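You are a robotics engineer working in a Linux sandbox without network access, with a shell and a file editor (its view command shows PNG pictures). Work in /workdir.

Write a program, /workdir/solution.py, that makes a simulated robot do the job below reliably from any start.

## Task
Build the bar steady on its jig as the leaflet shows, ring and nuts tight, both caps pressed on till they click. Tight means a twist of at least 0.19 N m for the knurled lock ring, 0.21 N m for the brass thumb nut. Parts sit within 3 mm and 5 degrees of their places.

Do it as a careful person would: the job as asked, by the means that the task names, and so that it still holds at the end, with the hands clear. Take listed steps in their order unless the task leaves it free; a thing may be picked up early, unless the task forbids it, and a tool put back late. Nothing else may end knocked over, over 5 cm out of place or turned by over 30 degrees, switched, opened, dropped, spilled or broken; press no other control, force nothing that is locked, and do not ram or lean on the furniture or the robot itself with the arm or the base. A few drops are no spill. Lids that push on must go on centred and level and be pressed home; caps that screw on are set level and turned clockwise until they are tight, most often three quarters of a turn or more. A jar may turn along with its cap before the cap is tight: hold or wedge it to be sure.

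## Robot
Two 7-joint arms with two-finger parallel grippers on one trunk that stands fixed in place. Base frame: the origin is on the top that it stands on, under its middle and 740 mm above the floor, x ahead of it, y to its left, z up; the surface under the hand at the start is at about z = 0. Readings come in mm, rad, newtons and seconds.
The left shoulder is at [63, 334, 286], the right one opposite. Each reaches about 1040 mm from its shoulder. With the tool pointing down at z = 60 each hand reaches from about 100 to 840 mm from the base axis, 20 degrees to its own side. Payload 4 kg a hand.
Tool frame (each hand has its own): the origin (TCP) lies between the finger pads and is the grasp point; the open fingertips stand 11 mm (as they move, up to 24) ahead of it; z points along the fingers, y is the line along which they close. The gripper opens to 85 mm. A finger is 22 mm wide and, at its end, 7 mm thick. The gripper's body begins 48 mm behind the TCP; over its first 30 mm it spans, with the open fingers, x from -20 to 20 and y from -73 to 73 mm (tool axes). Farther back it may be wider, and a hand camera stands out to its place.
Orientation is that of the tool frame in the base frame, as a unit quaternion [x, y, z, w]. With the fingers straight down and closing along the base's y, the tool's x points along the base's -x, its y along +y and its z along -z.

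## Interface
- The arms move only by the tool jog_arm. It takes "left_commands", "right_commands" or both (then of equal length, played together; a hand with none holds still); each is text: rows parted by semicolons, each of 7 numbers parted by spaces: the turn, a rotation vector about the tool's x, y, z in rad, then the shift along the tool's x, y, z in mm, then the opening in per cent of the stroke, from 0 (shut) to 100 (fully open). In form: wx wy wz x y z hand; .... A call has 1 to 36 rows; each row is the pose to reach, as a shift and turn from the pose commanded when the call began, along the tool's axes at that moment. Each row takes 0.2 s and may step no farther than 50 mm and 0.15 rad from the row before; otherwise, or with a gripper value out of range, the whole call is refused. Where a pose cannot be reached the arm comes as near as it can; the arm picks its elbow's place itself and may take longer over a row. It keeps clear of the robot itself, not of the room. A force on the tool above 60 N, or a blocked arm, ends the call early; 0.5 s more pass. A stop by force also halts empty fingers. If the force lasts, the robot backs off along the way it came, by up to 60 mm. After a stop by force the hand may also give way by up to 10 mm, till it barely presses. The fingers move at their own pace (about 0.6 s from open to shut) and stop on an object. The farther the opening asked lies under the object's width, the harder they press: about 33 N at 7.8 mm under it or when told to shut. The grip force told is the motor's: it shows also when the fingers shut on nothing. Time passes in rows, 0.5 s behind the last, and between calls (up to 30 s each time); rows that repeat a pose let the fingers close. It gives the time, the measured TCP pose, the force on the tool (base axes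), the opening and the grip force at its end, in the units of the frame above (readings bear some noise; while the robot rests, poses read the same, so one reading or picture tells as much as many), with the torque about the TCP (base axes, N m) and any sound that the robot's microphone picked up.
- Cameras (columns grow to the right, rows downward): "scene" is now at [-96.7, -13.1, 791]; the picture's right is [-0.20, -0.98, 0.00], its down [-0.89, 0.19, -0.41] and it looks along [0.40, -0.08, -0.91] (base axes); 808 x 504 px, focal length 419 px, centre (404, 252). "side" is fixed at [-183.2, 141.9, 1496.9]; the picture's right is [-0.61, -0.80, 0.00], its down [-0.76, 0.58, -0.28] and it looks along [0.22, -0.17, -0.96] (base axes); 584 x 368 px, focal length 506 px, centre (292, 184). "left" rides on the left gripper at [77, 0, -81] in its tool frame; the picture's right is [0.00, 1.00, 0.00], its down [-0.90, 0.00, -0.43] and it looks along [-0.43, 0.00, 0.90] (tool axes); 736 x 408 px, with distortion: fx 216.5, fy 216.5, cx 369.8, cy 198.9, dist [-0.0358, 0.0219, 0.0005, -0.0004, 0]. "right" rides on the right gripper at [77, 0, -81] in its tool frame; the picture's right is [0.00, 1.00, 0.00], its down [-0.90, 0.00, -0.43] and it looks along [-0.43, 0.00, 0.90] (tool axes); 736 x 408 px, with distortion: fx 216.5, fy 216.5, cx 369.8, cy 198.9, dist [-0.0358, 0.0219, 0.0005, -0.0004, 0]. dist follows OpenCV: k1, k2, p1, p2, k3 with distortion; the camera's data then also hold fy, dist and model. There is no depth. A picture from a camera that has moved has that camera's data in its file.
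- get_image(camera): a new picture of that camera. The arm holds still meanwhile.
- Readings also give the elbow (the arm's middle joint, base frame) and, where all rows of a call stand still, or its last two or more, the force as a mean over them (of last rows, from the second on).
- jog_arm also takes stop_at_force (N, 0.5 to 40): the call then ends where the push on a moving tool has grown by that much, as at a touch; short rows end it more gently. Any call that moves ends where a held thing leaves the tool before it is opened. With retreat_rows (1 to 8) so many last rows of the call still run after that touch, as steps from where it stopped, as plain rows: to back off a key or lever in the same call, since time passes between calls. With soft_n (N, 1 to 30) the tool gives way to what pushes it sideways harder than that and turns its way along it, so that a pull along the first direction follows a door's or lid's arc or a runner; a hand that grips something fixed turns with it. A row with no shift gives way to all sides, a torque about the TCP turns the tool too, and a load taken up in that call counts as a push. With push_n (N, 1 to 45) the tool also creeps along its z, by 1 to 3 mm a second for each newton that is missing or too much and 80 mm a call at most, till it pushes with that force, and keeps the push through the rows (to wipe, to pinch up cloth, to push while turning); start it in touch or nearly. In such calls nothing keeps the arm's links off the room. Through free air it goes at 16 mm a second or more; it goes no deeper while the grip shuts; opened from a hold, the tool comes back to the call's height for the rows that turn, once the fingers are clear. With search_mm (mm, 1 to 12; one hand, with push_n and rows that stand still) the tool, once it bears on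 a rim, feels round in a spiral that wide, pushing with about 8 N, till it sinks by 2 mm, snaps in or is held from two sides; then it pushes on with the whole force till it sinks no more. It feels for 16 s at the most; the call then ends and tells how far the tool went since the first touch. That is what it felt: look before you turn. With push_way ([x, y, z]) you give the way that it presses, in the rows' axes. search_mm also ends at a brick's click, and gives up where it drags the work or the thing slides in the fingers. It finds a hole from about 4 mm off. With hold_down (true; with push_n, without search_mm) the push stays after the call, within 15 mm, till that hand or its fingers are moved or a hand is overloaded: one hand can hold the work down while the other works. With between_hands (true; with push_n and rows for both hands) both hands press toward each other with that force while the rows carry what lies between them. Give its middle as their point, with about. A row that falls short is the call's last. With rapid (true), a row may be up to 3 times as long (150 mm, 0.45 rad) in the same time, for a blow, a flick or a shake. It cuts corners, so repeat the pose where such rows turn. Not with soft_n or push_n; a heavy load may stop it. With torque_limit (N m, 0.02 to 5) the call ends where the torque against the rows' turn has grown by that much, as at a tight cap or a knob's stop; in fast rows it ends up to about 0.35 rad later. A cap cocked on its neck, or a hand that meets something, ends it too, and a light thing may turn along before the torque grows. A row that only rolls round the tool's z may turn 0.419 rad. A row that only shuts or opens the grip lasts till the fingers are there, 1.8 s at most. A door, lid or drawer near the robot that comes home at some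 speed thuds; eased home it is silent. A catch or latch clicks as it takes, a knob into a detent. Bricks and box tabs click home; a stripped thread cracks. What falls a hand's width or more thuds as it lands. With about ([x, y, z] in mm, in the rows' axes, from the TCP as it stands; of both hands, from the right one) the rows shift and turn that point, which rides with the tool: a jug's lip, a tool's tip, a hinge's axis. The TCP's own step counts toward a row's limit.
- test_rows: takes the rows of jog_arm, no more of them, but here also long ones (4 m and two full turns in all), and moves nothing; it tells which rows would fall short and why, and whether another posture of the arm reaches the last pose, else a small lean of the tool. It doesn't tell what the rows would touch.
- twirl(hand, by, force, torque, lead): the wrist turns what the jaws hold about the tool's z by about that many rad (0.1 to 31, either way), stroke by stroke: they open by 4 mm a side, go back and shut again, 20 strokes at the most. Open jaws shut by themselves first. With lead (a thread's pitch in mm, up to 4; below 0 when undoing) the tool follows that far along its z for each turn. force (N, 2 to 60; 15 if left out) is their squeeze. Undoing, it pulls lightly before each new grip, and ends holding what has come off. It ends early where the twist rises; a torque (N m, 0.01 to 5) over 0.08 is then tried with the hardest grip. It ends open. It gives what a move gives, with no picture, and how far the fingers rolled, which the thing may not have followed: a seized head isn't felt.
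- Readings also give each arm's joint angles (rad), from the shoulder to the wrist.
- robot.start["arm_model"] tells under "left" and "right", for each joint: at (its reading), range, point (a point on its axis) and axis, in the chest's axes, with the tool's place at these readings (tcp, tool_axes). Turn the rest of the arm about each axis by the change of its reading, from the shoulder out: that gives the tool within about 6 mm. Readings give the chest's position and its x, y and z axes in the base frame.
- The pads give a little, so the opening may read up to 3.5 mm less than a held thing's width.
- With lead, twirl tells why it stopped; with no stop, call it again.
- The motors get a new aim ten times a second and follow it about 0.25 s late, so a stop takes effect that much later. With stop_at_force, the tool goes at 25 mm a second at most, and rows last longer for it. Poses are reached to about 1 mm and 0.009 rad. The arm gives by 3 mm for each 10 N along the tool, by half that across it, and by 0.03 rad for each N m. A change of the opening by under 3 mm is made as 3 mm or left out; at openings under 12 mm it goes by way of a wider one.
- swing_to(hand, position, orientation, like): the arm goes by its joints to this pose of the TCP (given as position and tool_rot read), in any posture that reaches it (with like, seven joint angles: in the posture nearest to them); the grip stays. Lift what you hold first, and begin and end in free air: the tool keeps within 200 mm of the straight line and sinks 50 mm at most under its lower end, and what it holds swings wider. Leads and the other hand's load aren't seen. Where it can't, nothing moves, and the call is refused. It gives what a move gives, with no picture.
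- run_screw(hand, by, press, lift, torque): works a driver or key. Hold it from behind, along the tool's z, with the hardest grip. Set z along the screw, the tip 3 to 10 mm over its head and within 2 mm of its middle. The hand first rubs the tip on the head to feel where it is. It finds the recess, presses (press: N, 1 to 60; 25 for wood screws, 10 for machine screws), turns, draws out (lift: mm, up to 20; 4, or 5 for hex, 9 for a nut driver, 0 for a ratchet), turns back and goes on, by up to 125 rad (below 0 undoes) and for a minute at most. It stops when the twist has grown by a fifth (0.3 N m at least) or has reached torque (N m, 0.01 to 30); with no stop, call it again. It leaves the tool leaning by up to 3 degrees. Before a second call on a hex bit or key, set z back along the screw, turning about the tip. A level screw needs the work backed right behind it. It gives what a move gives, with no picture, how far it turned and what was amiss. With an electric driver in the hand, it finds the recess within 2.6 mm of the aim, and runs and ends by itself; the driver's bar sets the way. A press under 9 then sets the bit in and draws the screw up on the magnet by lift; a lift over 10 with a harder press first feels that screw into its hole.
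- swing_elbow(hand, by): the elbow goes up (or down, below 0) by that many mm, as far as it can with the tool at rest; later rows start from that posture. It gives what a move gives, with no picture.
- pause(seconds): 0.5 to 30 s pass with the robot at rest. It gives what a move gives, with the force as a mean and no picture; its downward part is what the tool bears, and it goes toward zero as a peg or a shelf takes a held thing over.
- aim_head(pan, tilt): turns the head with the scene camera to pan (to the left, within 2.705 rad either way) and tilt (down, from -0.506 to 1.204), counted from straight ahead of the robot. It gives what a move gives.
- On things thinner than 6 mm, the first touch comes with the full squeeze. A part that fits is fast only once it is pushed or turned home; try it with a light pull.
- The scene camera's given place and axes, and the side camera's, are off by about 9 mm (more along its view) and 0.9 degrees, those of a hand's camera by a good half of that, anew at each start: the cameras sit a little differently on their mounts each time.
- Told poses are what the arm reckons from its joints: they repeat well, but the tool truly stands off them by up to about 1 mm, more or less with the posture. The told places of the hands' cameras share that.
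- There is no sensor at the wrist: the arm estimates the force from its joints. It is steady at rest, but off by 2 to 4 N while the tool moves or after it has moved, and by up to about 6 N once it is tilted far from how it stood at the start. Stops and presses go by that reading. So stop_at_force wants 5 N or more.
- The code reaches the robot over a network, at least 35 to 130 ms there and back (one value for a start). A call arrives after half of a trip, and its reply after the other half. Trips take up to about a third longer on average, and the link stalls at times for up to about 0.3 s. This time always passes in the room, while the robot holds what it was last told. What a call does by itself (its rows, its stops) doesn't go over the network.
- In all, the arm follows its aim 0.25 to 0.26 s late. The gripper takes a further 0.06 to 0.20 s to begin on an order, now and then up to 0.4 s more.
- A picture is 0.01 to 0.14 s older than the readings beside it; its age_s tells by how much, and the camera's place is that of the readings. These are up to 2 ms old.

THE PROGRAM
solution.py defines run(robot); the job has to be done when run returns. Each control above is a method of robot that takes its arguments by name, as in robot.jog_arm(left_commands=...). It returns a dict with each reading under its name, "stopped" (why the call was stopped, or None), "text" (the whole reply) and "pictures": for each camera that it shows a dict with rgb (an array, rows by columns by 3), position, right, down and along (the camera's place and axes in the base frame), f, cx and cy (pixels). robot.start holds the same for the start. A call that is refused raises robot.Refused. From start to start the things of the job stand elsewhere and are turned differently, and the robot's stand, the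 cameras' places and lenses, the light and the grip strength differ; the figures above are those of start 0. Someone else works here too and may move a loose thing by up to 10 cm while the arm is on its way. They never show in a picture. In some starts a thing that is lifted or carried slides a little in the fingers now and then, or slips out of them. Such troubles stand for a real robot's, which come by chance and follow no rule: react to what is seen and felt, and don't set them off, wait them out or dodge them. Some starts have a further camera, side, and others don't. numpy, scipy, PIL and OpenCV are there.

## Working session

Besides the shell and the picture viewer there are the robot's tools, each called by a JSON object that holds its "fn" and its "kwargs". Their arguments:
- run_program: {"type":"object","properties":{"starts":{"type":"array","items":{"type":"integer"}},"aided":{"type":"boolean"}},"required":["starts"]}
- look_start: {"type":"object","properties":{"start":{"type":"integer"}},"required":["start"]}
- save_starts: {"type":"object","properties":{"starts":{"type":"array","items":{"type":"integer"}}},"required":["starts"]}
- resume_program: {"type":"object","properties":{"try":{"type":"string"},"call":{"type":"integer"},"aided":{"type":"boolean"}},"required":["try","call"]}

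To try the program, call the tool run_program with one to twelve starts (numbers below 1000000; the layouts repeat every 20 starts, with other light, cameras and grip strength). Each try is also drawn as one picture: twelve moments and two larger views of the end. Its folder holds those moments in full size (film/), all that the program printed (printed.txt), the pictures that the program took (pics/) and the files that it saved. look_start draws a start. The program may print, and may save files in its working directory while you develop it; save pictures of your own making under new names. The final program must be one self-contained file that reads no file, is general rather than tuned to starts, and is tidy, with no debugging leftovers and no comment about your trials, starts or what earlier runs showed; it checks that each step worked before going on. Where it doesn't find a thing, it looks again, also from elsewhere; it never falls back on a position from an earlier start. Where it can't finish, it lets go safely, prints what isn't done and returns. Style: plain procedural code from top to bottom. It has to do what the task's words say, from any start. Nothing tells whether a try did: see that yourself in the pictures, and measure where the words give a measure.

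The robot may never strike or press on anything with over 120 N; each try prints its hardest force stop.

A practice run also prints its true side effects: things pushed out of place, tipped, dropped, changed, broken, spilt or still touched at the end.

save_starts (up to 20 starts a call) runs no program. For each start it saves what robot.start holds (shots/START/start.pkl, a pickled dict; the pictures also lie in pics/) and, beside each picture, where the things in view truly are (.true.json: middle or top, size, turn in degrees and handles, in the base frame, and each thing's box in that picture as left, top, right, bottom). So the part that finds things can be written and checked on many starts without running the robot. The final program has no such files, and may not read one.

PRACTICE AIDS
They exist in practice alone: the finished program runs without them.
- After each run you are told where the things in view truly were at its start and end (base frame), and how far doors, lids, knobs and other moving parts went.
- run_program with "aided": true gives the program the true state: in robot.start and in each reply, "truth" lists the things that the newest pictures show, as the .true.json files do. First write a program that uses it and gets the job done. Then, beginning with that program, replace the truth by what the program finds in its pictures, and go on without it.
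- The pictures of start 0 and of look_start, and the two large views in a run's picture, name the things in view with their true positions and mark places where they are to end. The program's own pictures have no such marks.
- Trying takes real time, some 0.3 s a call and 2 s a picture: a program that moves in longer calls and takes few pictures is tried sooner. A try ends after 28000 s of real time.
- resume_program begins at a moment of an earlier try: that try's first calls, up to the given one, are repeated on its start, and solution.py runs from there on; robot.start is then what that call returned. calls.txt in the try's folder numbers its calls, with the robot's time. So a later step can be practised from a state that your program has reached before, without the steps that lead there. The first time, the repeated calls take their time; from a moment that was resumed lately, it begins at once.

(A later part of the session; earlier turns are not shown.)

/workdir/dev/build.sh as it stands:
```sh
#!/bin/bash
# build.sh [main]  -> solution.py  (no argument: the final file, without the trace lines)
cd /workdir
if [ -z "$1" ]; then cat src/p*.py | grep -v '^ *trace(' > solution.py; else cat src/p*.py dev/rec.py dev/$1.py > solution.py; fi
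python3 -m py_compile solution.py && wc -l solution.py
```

View /workdir/tmp/a.png

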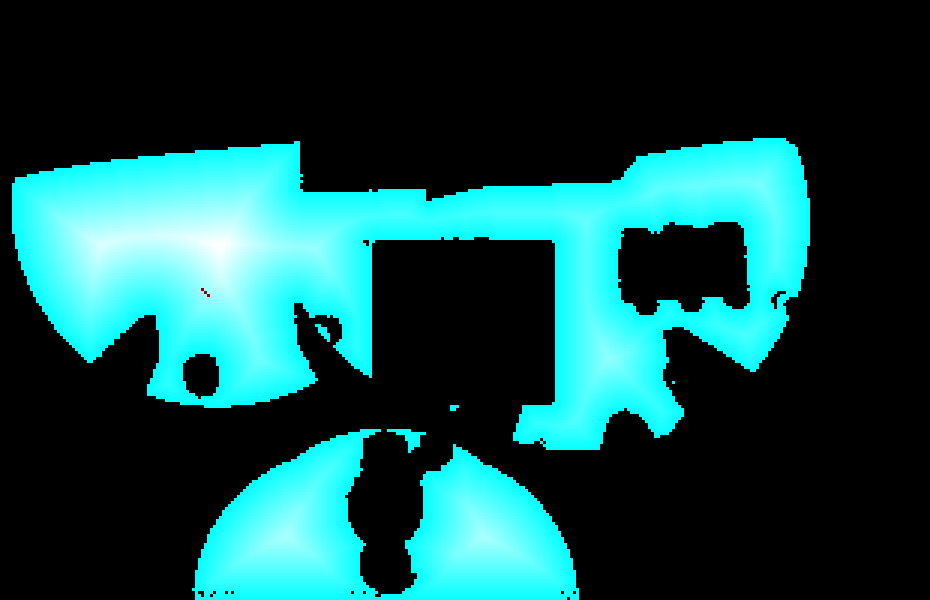

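```bash
cd /workdir; dev/build.sh; python3 dev/lint.py | grep -v shadows; awk 'length>120' src/*.py; cp solution.py tmp/final_v2.py; grep -c trace solution.py
```

```text
2070 solution.py
unused top: {'run'}
{}
--
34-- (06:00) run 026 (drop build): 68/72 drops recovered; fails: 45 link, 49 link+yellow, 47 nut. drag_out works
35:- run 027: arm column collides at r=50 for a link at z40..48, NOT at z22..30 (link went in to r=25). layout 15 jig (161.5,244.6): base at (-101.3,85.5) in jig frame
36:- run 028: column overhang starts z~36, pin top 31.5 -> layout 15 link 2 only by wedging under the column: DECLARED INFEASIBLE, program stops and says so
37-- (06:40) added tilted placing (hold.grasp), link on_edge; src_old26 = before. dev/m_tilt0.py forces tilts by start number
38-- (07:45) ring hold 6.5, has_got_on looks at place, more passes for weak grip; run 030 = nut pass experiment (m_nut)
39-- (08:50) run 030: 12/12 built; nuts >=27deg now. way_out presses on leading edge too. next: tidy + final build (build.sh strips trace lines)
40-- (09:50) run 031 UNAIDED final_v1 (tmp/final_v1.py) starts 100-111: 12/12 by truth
0
```

{"fn": "run_program", "kwargs": {"starts": [140,141,142,143,144,145,146,147,148,149,150,151]}}

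```text
start 140: the program ran to its end; ended at 1975 s after 1208 calls; force stops 0; side effects: none; picture: runs/039_start140/film.png
truly, at the start (base frame, mm): bronze sleeve middle [120.0, 193.0, 35.0], turned 140.0 degrees; blue steady housing middle [389.0, 260.0, 25.0], turned 105.0 degrees; ball bearing middle [118.0, 29.0, 6.0], turned -149.0 degrees; ball bearing middle [29.0, 85.0, 6.0], turned -5.0 degrees; black spacer ring middle [308.0, 93.0, 6.0], turned 25.0 degrees; short link middle [238.0, -361.0, 19.0], turned 14.0 degrees; short link middle [251.0, -416.0, 19.0], turned 14.0 degrees; short link middle [265.0, -471.0, 19.0], turned 14.0 degrees; knurled lock ring middle [125.0, -147.0, 9.0], turned 95.0 degrees; brass thumb nut middle [308.0, -290.0, 8.0], turned -162.0 degrees; brass thumb nut middle [162.0, -251.0, 8.0], turned -123.0 degrees; brass thumb nut middle [466.0, -473.0, 8.0], turned 2.0 degrees; yellow dust cap middle [524.0, -431.0, 10.0], turned 34.0 degrees; red grease cap middle [454.0, -34.0, 8.0], turned -36.0 degrees; leaflet middle [589.0, -91.0, 133.0], turned -88.0 degrees; wooden link rest middle [251.0, -416.0, 8.0], turned 14.0 degrees
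truly, at the end (base frame, mm): bronze sleeve middle [312.0, -105.0, 47.0], turned 100.0 degrees; blue steady housing middle [325.0, -105.0, 37.0], turned -90.0 degrees; ball bearing middle [312.0, -105.0, 50.0], turned 144.0 degrees; ball bearing middle [312.0, -105.0, 26.0], turned -92.0 degrees; black spacer ring middle [312.0, -105.0, 38.0], turned 9.0 degrees; short link middle [243.0, -65.0, 26.0], turned 30.0 degrees; short link middle [383.0, -65.0, 26.0], turned 90.0 degrees; short link middle [311.0, -186.0, 26.0], turned 150.0 degrees; knurled lock ring middle [312.0, -105.0, 66.0], turned 142.0 degrees; brass thumb nut middle [382.0, -105.0, 38.0], turned -94.0 degrees; brass thumb nut middle [277.0, -165.0, 38.0], turned -49.0 degrees; brass thumb nut middle [277.0, -44.0, 38.0], turned 141.0 degrees; yellow dust cap middle [312.0, -105.0, 84.0], turned 81.0 degrees; red grease cap middle [262.0, -105.0, 38.0], turned -52.0 degrees
there is no room to take the link from this side; trying again
The bar steady is built.

start 141: the program ran to its end; ended at 1562 s after 925 calls; force stops 0; side effects: none; picture: runs/039_start141/film.png
truly, at the start (base frame, mm): bronze sleeve middle [304.0, -269.0, 35.0], turned 126.0 degrees; blue steady housing middle [339.0, 231.0, 25.0], turned -10.0 degrees; ball bearing middle [179.0, 243.0, 6.0], turned 13.0 degrees; ball bearing middle [80.0, -68.0, 6.0], turned -121.0 degrees; black spacer ring middle [232.0, 87.0, 6.0], turned -48.0 degrees; short link middle [321.0, -340.0, 19.0], turned 4.0 degrees; short link middle [326.0, -397.0, 19.0], turned 4.0 degrees; short link middle [330.0, -453.0, 19.0], turned 4.0 degrees; knurled lock ring middle [169.0, -408.0, 9.0], turned 10.0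 degrees; brass thumb nut middle [179.0, -601.0, 8.0], turned 59.0 degrees; brass thumb nut middle [98.0, -429.0, 8.0], turned 85.0 degrees; brass thumb nut middle [273.0, -541.0, 8.0], turned 40.0 degrees; yellow dust cap middle [72.0, -203.0, 10.0], turned 179.0 degrees; red grease cap middle [135.0, 77.0, 8.0], turned -97.0 degrees; leaflet middle [532.0, -103.0, 133.0], turned -88.0 degrees; wooden link rest middle [326.0, -397.0, 8.0], turned 4.0 degrees
truly, at the end (base frame, mm): bronze sleeve middle [262.0, -105.0, 47.0], turned 159.0 degrees; blue steady housing middle [275.0, -105.0, 37.0], turned -90.0 degrees; ball bearing middle [262.0, -105.0, 26.0], turned -27.0 degrees; ball bearing middle [262.0, -105.0, 50.0], turned -23.0 degrees; black spacer ring middle [262.0, -105.0, 38.0], turned -72.0 degrees; short link middle [262.0, -186.0, 26.0], turned -30.0 degrees; short link middle [192.0, -65.0, 26.0], turned 30.0 degrees; short link middle [333.0, -65.0, 26.0], turned 90.0 degrees; knurled lock ring middle [262.0, -105.0, 66.0], turned 37.0 degrees; brass thumb nut middle [227.0, -44.0, 38.0], turned -70.0 degrees; brass thumb nut middle [227.0, -165.0, 38.0], turned 116.0 degrees; brass thumb nut middle [332.0, -105.0, 38.0], turned -100.0 degrees; yellow dust cap middle [262.0, -105.0, 84.0], turned -154.0 degrees; red grease cap middle [212.0, -105.0, 38.0], turned 179.0 degrees
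there is no room to take the nut from this side; trying again
The bar steady is built.

start 142: the program ran to its end; ended at 1455 s after 874 calls; force stops 0; side effects: none; picture: runs/039_start142/film.png
truly, at the start (base frame, mm): bronze sleeve middle [239.0, 100.0, 35.0], turned -1.0 degrees; blue steady housing middle [476.0, 214.0, 25.0], turned -163.0 degrees; ball bearing middle [397.0, 60.0, 6.0], turned 144.0 degrees; ball bearing middle [272.0, 368.0, 6.0], turned 152.0 degrees; black spacer ring middle [151.0, 192.0, 6.0], turned -30.0 degrees; short link middle [338.0, -297.0, 19.0], turned -1.0 degrees; short link middle [337.0, -354.0, 19.0], turned -1.0 degrees; short link middle [335.0, -411.0, 19.0], turned -1.0 degrees; knurled lock ring middle [95.0, -72.0, 9.0], turned 179.0 degrees; brass thumb nut middle [395.0, -583.0, 8.0], turned 83.0 degrees; brass thumb nut middle [428.0, -271.0, 8.0], turned 127.0 degrees; brass thumb nut middle [95.0, -509.0, 8.0], turned 161.0 degrees; yellow dust cap middle [212.0, -398.0, 10.0], turned -17.0 degrees; red grease cap middle [138.0, 10.0, 8.0], turned -175.0 degrees; leaflet middle [577.0, -168.0, 133.0], turned -90.0 degrees; wooden link rest middle [337.0, -354.0, 8.0], turned -1.0 degrees
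truly, at the end (base frame, mm): bronze sleeve middle [312.0, -105.0, 47.0], turned -2.0 degrees; blue steady housing middle [325.0, -105.0, 37.0], turned -90.0 degrees; ball bearing middle [312.0, -105.0, 50.0], turned 121.0 degrees; black spacer ring middle [312.0, -105.0, 38.0], turned -59.0 degrees; short link middle [243.0, -64.0, 26.0], turned 30.0 degrees; short link middle [312.0, -186.0, 26.0], turned -30.0 degrees; short link middle [383.0, -65.0, 26.0], turned 90.0 degrees; knurled lock ring middle [312.0, -105.0, 66.0], turned -123.0 degrees; brass thumb nut middle [382.0, -105.0, 38.0], turned -104.0 degrees; brass thumb nut middle [277.0, -44.0, 38.0], turned -45.0 degrees; brass thumb nut middle [276.0, -165.0, 38.0], turned -46.0 degrees; yellow dust cap middle [312.0, -105.0, 84.0], turned -60.0 degrees; red grease cap middle [262.0, -105.0, 38.0], turned -139.0 degrees
The bar steady is built.

start 143: the program ran to its end; ended at 1373 s after 853 calls; force stops 0; side effects: none; picture: runs/039_start143/film.png
truly, at the start (base frame, mm): bronze sleeve middle [456.0, -173.0, 35.0], turned 154.0 degrees; blue steady housing middle [396.0, 239.0, 25.0], turned -102.0 degrees; ball bearing middle [285.0, 71.0, 6.0], turned -47.0 degrees; ball bearing middle [195.0, 166.0, 6.0], turned -16.0 degrees; black spacer ring middle [187.0, 366.0, 6.0], turned 76.0 degrees; short link middle [331.0, -310.0, 19.0], turned 0.0 degrees; short link middle [331.0, -367.0, 19.0], turned 0.0 degrees; short link middle [330.0, -424.0, 19.0], turned 0.0 degrees; knurled lock ring middle [110.0, -159.0, 9.0], turned -102.0 degrees; brass thumb nut middle [436.0, -232.0, 8.0], turned -9.0 degrees; brass thumb nut middle [128.0, -541.0, 8.0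], turned -143.0 degrees; brass thumb nut middle [435.0, -562.0, 8.0], turned -89.0 degrees; yellow dust cap middle [148.0, -243.0, 10.0], turned 0.0 degrees; red grease cap middle [314.0, -261.0, 8.0], turned 76.0 degrees; leaflet middle [603.0, -170.0, 133.0], turned -90.0 degrees; wooden link rest middle [331.0, -367.0, 8.0], turned 0.0 degrees
truly, at the end (base frame, mm): bronze sleeve middle [312.0, -105.0, 47.0], turned 142.0 degrees; blue steady housing middle [325.0, -105.0, 37.0], turned -90.0 degrees; ball bearing middle [312.0, -105.0, 26.0], turned -48.0 degrees; ball bearing middle [312.0, -105.0, 50.0], turned -49.0 degrees; black spacer ring middle [313.0, -105.0, 38.0], turned 42.0 degrees; short link middle [382.0, -64.0, 26.0], turned 90.0 degrees; short link middle [312.0, -186.0, 26.0], turned -30.0 degrees; short link middle [243.0, -64.0, 26.0], turned 30.0 degrees; knurled lock ring middle [312.0, -105.0, 66.0], turned -66.0 degrees; brass thumb nut middle [278.0, -44.0, 38.0], turned 31.0 degrees; brass thumb nut middle [277.0, -166.0, 38.0], turned 7.0 degrees; brass thumb nut middle [382.0, -106.0, 38.0], turned 94.0 degrees; yellow dust cap middle [312.0, -105.0, 84.0], turned 16.0 degrees; red grease cap middle [262.0, -105.0, 38.0], turned 159.0 degrees
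The bar steady is built.

start 144: the program ran to its end; ended at 1673 s after 963 calls; force stops 0; side effects: none; picture: runs/039_start144/film.png
truly, at the start (base frame, mm): bronze sleeve middle [190.0, 191.0, 35.0], turned 139.0 degrees; blue steady housing middle [324.0, 160.0, 25.0], turned -111.0 degrees; ball bearing middle [117.0, 35.0, 6.0], turned 141.0 degrees; ball bearing middle [27.0, 223.0, 6.0], turned 97.0 degrees; black spacer ring middle [108.0, 219.0, 6.0], turned 120.0 degrees; short link middle [317.0, -379.0, 19.0], turned 11.0 degrees; short link middle [328.0, -435.0, 19.0], turned 11.0 degrees; short link middle [339.0, -491.0, 19.0], turned 11.0 degrees; knurled lock ring middle [196.0, -380.0, 9.0], turned -157.0 degrees; brass thumb nut middle [41.0, -222.0, 8.0], turned -30.0 degrees; brass thumb nut middle [389.0, -303.0, 8.0], turned 114.0 degrees; red grease cap middle [240.0, 34.0, 8.0], turned 8.0 degrees; leaflet middle [557.0, -139.0, 133.0], turned -90.0 degrees; wooden link rest middle [328.0, -435.0, 8.0], turned 11.0 degrees
truly, at the end (base frame, mm): bronze sleeve middle [262.0, -155.0, 47.0], turned 104.0 degrees; blue steady housing middle [275.0, -155.0, 37.0], turned -90.0 degrees; ball bearing middle [262.0, -155.0, 50.0], turned 154.0 degrees; ball bearing middle [262.0, -155.0, 26.0], turned 80.0 degrees; black spacer ring middle [262.0, -155.0, 38.0], turned 74.0 degrees; short link middle [261.0, -236.0, 26.0], turned 150.0 degrees; short link middle [193.0, -115.0, 26.0], turned 30.0 degrees; short link middle [333.0, -114.0, 26.0], turned 90.0 degrees; knurled lock ring middle [262.0, -155.0, 66.0], turned -131.0 degrees; brass thumb nut middle [228.0, -94.0, 38.0], turned -36.0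 degrees; brass thumb nut middle [227.0, -216.0, 38.0], turned -19.0 degrees; brass thumb nut middle [332.0, -155.0, 38.0], turned -145.0 degrees; yellow dust cap middle [262.0, -155.0, 84.0], turned -1.0 degrees; red grease cap middle [212.0, -155.0, 38.0], turned -14.0 degrees
there is no room to take the nut from this side; trying again
The bar steady is built.

start 145: the program ran to its end; ended at 1587 s after 930 calls; force stops 0; side effects: none; picture: runs/039_start145/film.png
truly, at the start (base frame, mm): bronze sleeve middle [433.0, -192.0, 35.0], turned 130.0 degrees; blue steady housing middle [500.0, 137.0, 25.0], turned -33.0 degrees; ball bearing middle [122.0, -168.0, 6.0], turned 127.0 degrees; ball bearing middle [301.0, 4.0, 6.0], turned 110.0 degrees; black spacer ring middle [83.0, 144.0, 6.0], turned 140.0 degrees; short link middle [328.0, -428.0, 19.0], turned -19.0 degrees; short link middle [309.0, -482.0, 19.0], turned -19.0 degrees; short link middle [290.0, -536.0, 19.0], turned -19.0 degrees; knurled lock ring middle [171.0, -494.0, 9.0], turned -59.0 degrees; brass thumb nut middle [150.0, -316.0, 8.0], turned -148.0 degrees; brass thumb nut middle [217.0, -664.0, 8.0], turned 68.0 degrees; brass thumb nut middle [164.0, -394.0, 8.0], turned -46.0 degrees; yellow dust cap middle [422.0, -578.0, 10.0], turned -173.0 degrees; red grease cap middle [416.0, -426.0, 8.0], turned -148.0 degrees; wooden link rest middle [309.0, -482.0, 8.0], turned -19.0 degrees; leaflet middle [583.0, -261.0, 133.0], turned -86.0 degrees
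truly, at the end (base frame, mm): bronze sleeve middle [312.0, -205.0, 47.0], turned 121.0 degrees; blue steady housing middle [325.0, -205.0, 37.0], turned -90.0 degrees; ball bearing middle [312.0, -205.0, 50.0], turned 150.0 degrees; ball bearing middle [312.0, -205.0, 26.0], turned 94.0 degrees; black spacer ring middle [312.0, -205.0, 38.0], turned 72.0 degrees; short link middle [382.0, -165.0, 26.0], turned 89.0 degrees; short link middle [311.0, -286.0, 26.0], turned -30.0 degrees; short link middle [243.0, -164.0, 26.0], turned 29.0 degrees; knurled lock ring middle [312.0, -205.0, 66.0], turned 66.0 degrees; brass thumb nut middle [277.0, -265.0, 38.0], turned -92.0 degrees; brass thumb nut middle [382.0, -206.0, 38.0], turned -109.0 degrees; brass thumb nut middle [277.0, -144.0, 38.0], turned 59.0 degrees; yellow dust cap middle [312.0, -205.0, 84.0], turned -112.0 degrees; red grease cap middle [262.0, -205.0, 38.0], turned -21.0 degrees
The bar steady is built.

start 146: the program ran to its end; ended at 1984 s after 1213 calls; force stops 0; side effects: none; picture: runs/039_start146/film.png
truly, at the start (base frame, mm): bronze sleeve middle [423.0, 79.0, 35.0], turned -40.0 degrees; blue steady housing middle [445.0, 233.0, 25.0], turned 103.0 degrees; ball bearing middle [118.0, -45.0, 6.0], turned -109.0 degrees; ball bearing middle [105.0, 116.0, 6.0], turned 112.0 degrees; black spacer ring middle [311.0, 340.0, 6.0], turned -5.0 degrees; short link middle [308.0, -289.0, 19.0], turned 14.0 degrees; short link middle [322.0, -344.0, 19.0], turned 14.0 degrees; short link middle [336.0, -399.0, 19.0], turned 14.0 degrees; knurled lock ring middle [438.0, -515.0, 9.0], turned -56.0 degrees; brass thumb nut middle [158.0, -130.0, 8.0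], turned 41.0 degrees; brass thumb nut middle [439.0, -311.0, 8.0], turned 99.0 degrees; yellow dust cap middle [456.0, -410.0, 10.0], turned 164.0 degrees; red grease cap middle [220.0, 184.0, 8.0], turned -78.0 degrees; leaflet middle [600.0, -94.0, 133.0], turned -86.0 degrees; wooden link rest middle [322.0, -344.0, 8.0], turned 14.0 degrees
truly, at the end (base frame, mm): bronze sleeve middle [312.0, -105.0, 47.0], turned -64.0 degrees; blue steady housing middle [325.0, -105.0, 37.0], turned -90.0 degrees; ball bearing middle [312.0, -105.0, 50.0], turned -42.0 degrees; ball bearing middle [312.0, -105.0, 26.0], turned 74.0 degrees; black spacer ring middle [312.0, -105.0, 38.0], turned -42.0 degrees; short link middle [382.0, -65.0, 26.0], turned 89.0 degrees; short link middle [311.0, -186.0, 26.0], turned -30.0 degrees; short link middle [242.0, -64.0, 26.0], turned 30.0 degrees; knurled lock ring middle [312.0, -105.0, 66.0], turned 26.0 degrees; brass thumb nut middle [277.0, -44.0, 38.0], turned 80.0 degrees; brass thumb nut middle [277.0, -165.0, 38.0], turned 77.0 degrees; brass thumb nut middle [382.0, -105.0, 38.0], turned -111.0 degrees; yellow dust cap middle [312.0, -105.0, 84.0], turned -149.0 degrees; red grease cap middle [262.0, -105.0, 38.0], turned -21.0 degrees
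the left arm was stopped on its way: stopped (left hand): the held thing left the tool; the commanded pose is now the measured one; trying again
The bar steady is built.

start 147: the program ran to its end; ended at 1869 s after 1150 calls; force stops 0; side effects: none; picture: runs/039_start147/film.png
truly, at the start (base frame, mm): bronze sleeve middle [98.0, -243.0, 35.0], turned 74.0 degrees; blue steady housing middle [374.0, 225.0, 25.0], turned -147.0 degrees; ball bearing middle [101.0, -129.0, 6.0], turned 72.0 degrees; ball bearing middle [144.0, 128.0, 6.0], turned 4.0 degrees; black spacer ring middle [168.0, 369.0, 6.0], turned -10.0 degrees; short link middle [388.0, -317.0, 19.0], turned -15.0 degrees; short link middle [374.0, -372.0, 19.0], turned -15.0 degrees; short link middle [359.0, -428.0, 19.0], turned -15.0 degrees; knurled lock ring middle [197.0, -553.0, 9.0], turned -178.0 degrees; brass thumb nut middle [234.0, -332.0, 8.0], turned 111.0 degrees; brass thumb nut middle [262.0, -275.0, 8.0], turned 95.0 degrees; brass thumb nut middle [178.0, -350.0, 8.0], turned -82.0 degrees; yellow dust cap middle [354.0, -499.0, 10.0], turned -48.0 degrees; red grease cap middle [249.0, 62.0, 8.0], turned -86.0 degrees; leaflet middle [615.0, -31.0, 133.0], turned -92.0 degrees; wooden link rest middle [374.0, -372.0, 8.0], turned -15.0 degrees
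truly, at the end (base frame, mm): bronze sleeve middle [312.0, -105.0, 47.0], turned 38.0 degrees; blue steady housing middle [325.0, -105.0, 37.0], turned -90.0 degrees; ball bearing middle [312.0, -105.0, 50.0], turned 101.0 degrees; ball bearing middle [312.0, -105.0, 26.0], turned -35.0 degrees; black spacer ring middle [312.0, -105.0, 38.0], turned -70.0 degrees; short link middle [242.0, -64.0, 26.0], turned 30.0 degrees; short link middle [311.0, -186.0, 26.0], turned -30.0 degrees; short link middle [383.0, -64.0, 26.0], turned 90.0 degrees; knurled lock ring middle [312.0, -105.0, 66.0], turned -65.0 degrees; brass thumb nut middle [277.0, -44.0, 38.0], turned -88.0 degrees; brass thumb nut middle [382.0, -105.0, 38.0], turned 170.0 degrees; brass thumb nut middle [277.0, -165.0, 38.0], turned 24.0 degrees; yellow dust cap middle [312.0, -105.0, 84.0], turned 19.0 degrees; red grease cap middle [262.0, -105.0, 38.0], turned -76.0 degrees
the left arm does not take the way; trying again
The bar steady is built.

start 148: the program ran to its end; ended at 1536 s after 934 calls; force stops 0; side effects: none; picture: runs/039_start148/film.png
truly, at the start (base frame, mm): bronze sleeve middle [108.0, -237.0, 35.0], turned -22.0 degrees; blue steady housing middle [156.0, -9.0, 25.0], turned -92.0 degrees; ball bearing middle [270.0, 171.0, 6.0], turned 103.0 degrees; ball bearing middle [396.0, -38.0, 6.0], turned 96.0 degrees; black spacer ring middle [112.0, 191.0, 6.0], turned -86.0 degrees; short link middle [409.0, -365.0, 19.0], turned -5.0 degrees; short link middle [404.0, -422.0, 19.0], turned -5.0 degrees; short link middle [398.0, -479.0, 19.0], turned -5.0 degrees; knurled lock ring middle [183.0, -586.0, 9.0], turned 163.0 degrees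; brass thumb nut middle [37.0, -238.0, 8.0], turned 153.0 degrees; brass thumb nut middle [131.0, -399.0, 8.0], turned 175.0 degrees; brass thumb nut middle [273.0, -359.0, 8.0], turned 154.0 degrees; yellow dust cap middle [368.0, -585.0, 10.0], turned 159.0 degrees; red grease cap middle [256.0, 63.0, 8.0], turned 138.0 degrees; wooden link rest middle [404.0, -422.0, 8.0], turned -5.0 degrees; leaflet middle [606.0, -208.0, 133.0], turned -86.0 degrees
truly, at the end (base frame, mm): bronze sleeve middle [312.0, -205.0, 47.0], turned 1.0 degrees; blue steady housing middle [325.0, -205.0, 37.0], turned -90.0 degrees; ball bearing middle [312.0, -205.0, 50.0], turned 55.0 degrees; ball bearing middle [312.0, -205.0, 26.0], turned 90.0 degrees; black spacer ring middle [312.0, -205.0, 38.0], turned -135.0 degrees; short link middle [312.0, -286.0, 26.0], turned -31.0 degrees; short link middle [242.0, -165.0, 26.0], turned 30.0 degrees; short link middle [382.0, -165.0, 26.0], turned 89.0 degrees; knurled lock ring middle [312.0, -205.0, 66.0], turned -55.0 degrees; brass thumb nut middle [277.0, -144.0, 38.0], turned 152.0 degrees; brass thumb nut middle [277.0, -266.0, 38.0], turned 102.0 degrees; brass thumb nut middle [382.0, -205.0, 38.0], turned -92.0 degrees; yellow dust cap middle [312.0, -205.0, 84.0], turned -127.0 degrees; red grease cap middle [262.0, -205.0, 38.0], turned 117.0 degrees
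the fingers did not close on the middle of the spacer; trying again
there is no room to take the nut from this side; trying again
The bar steady is built.

start 149: the program ran to its end; ended at 1997 s after 1098 calls; force stops 0; side effects: none; picture: runs/039_start149/film.png
truly, at the start (base frame, mm): bronze sleeve middle [69.0, -188.0, 35.0], turned -10.0 degrees; blue steady housing middle [355.0, 186.0, 25.0], turned 8.0 degrees; ball bearing middle [283.0, 21.0, 6.0], turned 96.0 degrees; ball bearing middle [202.0, 72.0, 6.0], turned 52.0 degrees; black spacer ring middle [202.0, -13.0, 6.0], turned 57.0 degrees; short link middle [368.0, -435.0, 19.0], turned -8.0 degrees; short link middle [360.0, -491.0, 19.0], turned -8.0 degrees; short link middle [352.0, -548.0, 19.0], turned -8.0 degrees; knurled lock ring middle [177.0, -707.0, 9.0], turned -69.0 degrees; brass thumb nut middle [321.0, -365.0, 8.0], turned -83.0 degrees; brass thumb nut middle [94.0, -479.0, 8.0], turned 123.0 degrees; brass thumb nut middle [303.0, -696.0, 8.0], turned -41.0 degrees; yellow dust cap middle [188.0, -469.0, 10.0], turned -127.0 degrees; red grease cap middle [436.0, -254.0, 8.0], turned 179.0 degrees; leaflet middle [590.0, -192.0, 133.0], turned -100.0 degrees; wooden link rest middle [360.0, -491.0, 8.0], turned -8.0 degrees
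truly, at the end (base frame, mm): bronze sleeve middle [312.0, -205.0, 47.0], turned 10.0 degrees; blue steady housing middle [325.0, -205.0, 37.0], turned -90.0 degrees; ball bearing middle [312.0, -205.0, 26.0], turned 63.0 degrees; ball bearing middle [312.0, -205.0, 50.0], turned 17.0 degrees; black spacer ring middle [312.0, -205.0, 38.0], turned 18.0 degrees; short link middle [311.0, -286.0, 26.0], turned -30.0 degrees; short link middle [383.0, -165.0, 26.0], turned 90.0 degrees; short link middle [243.0, -164.0, 26.0], turned 30.0 degrees; knurled lock ring middle [312.0, -205.0, 66.0], turned 30.0 degrees; brass thumb nut middle [277.0, -144.0, 38.0], turned 136.0 degrees; brass thumb nut middle [277.0, -265.0, 38.0], turned 36.0 degrees; brass thumb nut middle [382.0, -205.0, 38.0], turned 132.0 degrees; yellow dust cap middle [312.0, -205.0, 84.0], turned -56.0 degrees; red grease cap middle [262.0, -205.0, 38.0], turned 177.0 degrees
the right arm was stopped on its way: stopped (right hand): the held thing left the tool; the commanded pose is now the measured one; trying again
the right arm was stopped on its way: stopped (right hand): the held thing left the tool; the commanded pose is now the measured one; trying again
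The bar steady is built.

start 150: the program ran to its end; ended at 2022 s after 1213 calls; force stops 0; side effects: none; picture: runs/039_start150/film.png
truly, at the start (base frame, mm): bronze sleeve middle [206.0, 313.0, 35.0], turned 37.0 degrees; blue steady housing middle [394.0, 217.0, 25.0], turned 92.0 degrees; ball bearing middle [230.0, 90.0, 6.0], turned -50.0 degrees; ball bearing middle [284.0, 427.0, 6.0], turned 78.0 degrees; black spacer ring middle [128.0, 172.0, 6.0], turned -78.0 degrees; short link middle [335.0, -334.0, 19.0], turned -10.0 degrees; short link middle [325.0, -391.0, 19.0], turned -10.0 degrees; short link middle [315.0, -447.0, 19.0], turned -10.0 degrees; knurled lock ring middle [189.0, -288.0, 9.0], turned 125.0 degrees; brass thumb nut middle [89.0, -145.0, 8.0], turned -34.0 degrees; brass thumb nut middle [303.0, -545.0, 8.0], turned -102.0 degrees; brass thumb nut middle [370.0, -273.0, 8.0], turned 76.0 degrees; yellow dust cap middle [475.0, -356.0, 10.0], turned -126.0 degrees; red grease cap middle [458.0, -196.0, 8.0], turned -103.0 degrees; leaflet middle [588.0, -28.0, 133.0], turned -89.0 degrees; wooden link rest middle [325.0, -391.0, 8.0], turned -10.0 degrees
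truly, at the end (base frame, mm): bronze sleeve middle [312.0, -105.0, 47.0], turned 5.0 degrees; blue steady housing middle [325.0, -105.0, 37.0], turned -90.0 degrees; ball bearing middle [312.0, -105.0, 26.0], turned -68.0 degrees; ball bearing middle [312.0, -105.0, 50.0], turned 61.0 degrees; black spacer ring middle [312.0, -105.0, 38.0], turned -105.0 degrees; short link middle [242.0, -64.0, 26.0], turned 29.0 degrees; short link middle [311.0, -186.0, 26.0], turned -30.0 degrees; short link middle [382.0, -65.0, 26.0], turned 90.0 degrees; knurled lock ring middle [312.0, -105.0, 66.0], turned 139.0 degrees; brass thumb nut middle [382.0, -105.0, 38.0], turned 51.0 degrees; brass thumb nut middle [277.0, -44.0, 38.0], turned 64.0 degrees; brass thumb nut middle [277.0, -165.0, 38.0], turned -167.0 degrees; yellow dust cap middle [312.0, -105.0, 84.0], turned -83.0 degrees; red grease cap middle [262.0, -105.0, 38.0], turned -112.0 degrees
the spacer slipped out of the fingers; trying again
The bar steady is built.

start 151: the program ran to its end; ended at 1707 s after 1047 calls; force stops 0; side effects: none; picture: runs/039_start151/film.png
truly, at the start (base frame, mm): bronze sleeve middle [101.0, -146.0, 35.0], turned -139.0 degrees; blue steady housing middle [331.0, 230.0, 25.0], turned -6.0 degrees; ball bearing middle [117.0, -75.0, 6.0], turned 154.0 degrees; ball bearing middle [117.0, 101.0, 6.0], turned -64.0 degrees; black spacer ring middle [278.0, -10.0, 6.0], turned 103.0 degrees; short link middle [258.0, -381.0, 19.0], turned -9.0 degrees; short link middle [249.0, -437.0, 19.0], turned -9.0 degrees; short link middle [240.0, -494.0, 19.0], turned -9.0 degrees; knurled lock ring middle [123.0, -419.0, 9.0], turned 104.0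 degrees; brass thumb nut middle [428.0, -373.0, 8.0], turned -149.0 degrees; brass thumb nut middle [345.0, -537.0, 8.0], turned -43.0 degrees; brass thumb nut middle [256.0, -597.0, 8.0], turned -157.0 degrees; yellow dust cap middle [304.0, -727.0, 10.0], turned 99.0 degrees; red grease cap middle [439.0, -227.0, 8.0], turned -21.0 degrees; leaflet middle [599.0, -296.0, 133.0], turned -83.0 degrees; wooden link rest middle [249.0, -437.0, 8.0], turned -9.0 degrees
truly, at the end (base frame, mm): bronze sleeve middle [312.0, -205.0, 47.0], turned -111.0 degrees; blue steady housing middle [325.0, -205.0, 37.0], turned -90.0 degrees; ball bearing middle [312.0, -205.0, 50.0], turned 171.0 degrees; ball bearing middle [312.0, -205.0, 26.0], turned -124.0 degrees; black spacer ring middle [312.0, -205.0, 38.0], turned 78.0 degrees; short link middle [382.0, -165.0, 26.0], turned 90.0 degrees; short link middle [242.0, -165.0, 26.0], turned 30.0 degrees; short link middle [311.0, -286.0, 26.0], turned -30.0 degrees; knurled lock ring middle [312.0, -205.0, 66.0], turned -136.0 degrees; brass thumb nut middle [277.0, -145.0, 38.0], turned 90.0 degrees; brass thumb nut middle [382.0, -205.0, 38.0], turned 118.0 degrees; brass thumb nut middle [277.0, -266.0, 38.0], turned 86.0 degrees; yellow dust cap middle [312.0, -205.0, 84.0], turned -171.0 degrees; red grease cap middle [262.0, -205.0, 38.0], turned -18.0 degrees
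the left arm was stopped on its way: stopped (left hand): the held thing left the tool; the commanded pose is now the measured one; trying again
The bar steady is built.
```

View /workdir/runs/039_start149/film.png

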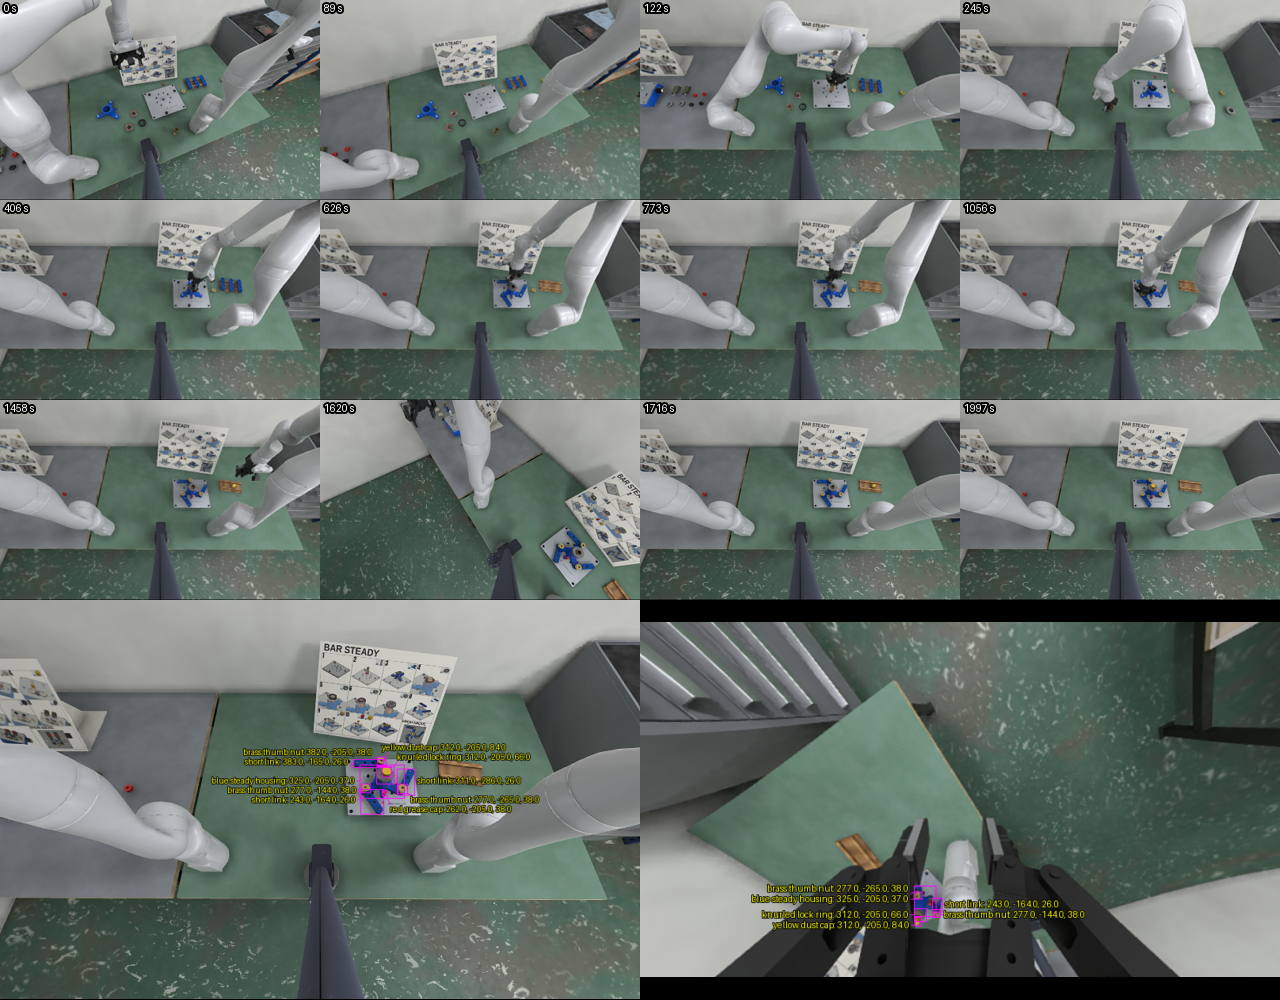

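```bash
cd /workdir
ls runs/039_start142 runs/039_start142/film; head -c 1500 runs/039_start142/calls.txt; grep -c . runs/039_start142/calls.txt; grep -i -c "snap" runs/039_start*/calls.txt
```

```text
runs/039_start142:
calls.txt
film
film.png
pics
printed.txt
solution.py

runs/039_start142/film:
00_0s.png
01_64s.png
02_94s.png
03_151s.png
04_238s.png
05_366s.png
06_506s.png
07_695s.png
08_859s.png
09_1059s.png
10_1240s.png
11_1455s.png
1 0.1 s get_image
2 2.6 s swing_to
3 7.7 s swing_to
4 9.9 s swing_to
5 23.5 s swing_to
6 23.7 s get_image
7 27.3 s swing_to
8 27.4 s get_image
9 30.4 s swing_to
10 30.5 s get_image
11 34.6 s swing_to
12 34.7 s get_image
13 41.5 s swing_to
14 41.6 s get_image
15 44.0 s swing_to
16 48.3 s swing_to
17 52.5 s swing_to
18 58.8 s swing_to
19 61.4 s swing_to
20 61.5 s get_image
21 64.2 s swing_to
22 64.3 s get_image
23 70.9 s swing_to
24 71.0 s get_image
25 74.5 s swing_to
26 74.6 s get_image
27 81.2 s swing_to
28 81.3 s get_image
29 86.4 s swing_to
30 89.9 s swing_to
31 91.9 s swing_to
32 92.0 s get_image
33 94.0 s aim_head
34 94.1 s get_image
35 97.6 s aim_head
36 97.7 s get_image
37 100.3 s aim_head
38 100.5 s get_image
39 105.2 s swing_to
40 109.1 s swing_to
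41 111.1 s swing_to
42 111.2 s get_image
43 112.9 s jog_arm
44 113.0 s test_rows
45 113.9 s jog_arm
46 117.3 s jog_arm
47 118.3 s jog_arm
48 120.0 s jog_arm
49 120.2 s get_image
50 121.2 s jog_arm
51 124.0 s swing_to
52 124.8 s jog_arm
53 124.9 s get_image
54 125.8 s jog_arm
55 128.1 s jog_arm
56 129.2 s jog_arm
57 130.2 s jog_arm
58 131.4 s jog_arm
59 131.5 s get_image
60 134.6 s swing_to
61 139.2 s swing_to
62 141.6 s swing_to
63 146.5 s swing_to
64 151.3 s swing_to
65 154.8 s swing_to
66 154.9 s get_image
67 156.2 s jog_arm
68 156.3 s test_rows
69 157.2 s jog_arm
70 160.6 s jog_arm
71 161.6 s jog_arm
72 163.3 s jog_arm
73 163.4 s get_image
74 164.5 s jog_arm
75 167.1 s swing_to
76 170.4 s swing_to
77 172.0 s swing_to
78 1874
runs/039_start140/calls.txt:0
runs/039_start141/calls.txt:0
runs/039_start142/calls.txt:0
runs/039_start143/calls.txt:0
runs/039_start144/calls.txt:0
runs/039_start145/calls.txt:0
runs/039_start146/calls.txt:0
runs/039_start147/calls.txt:0
runs/039_start148/calls.txt:0
runs/039_start149/calls.txt:0
runs/039_start150/calls.txt:0
runs/039_start151/calls.txt:0
```

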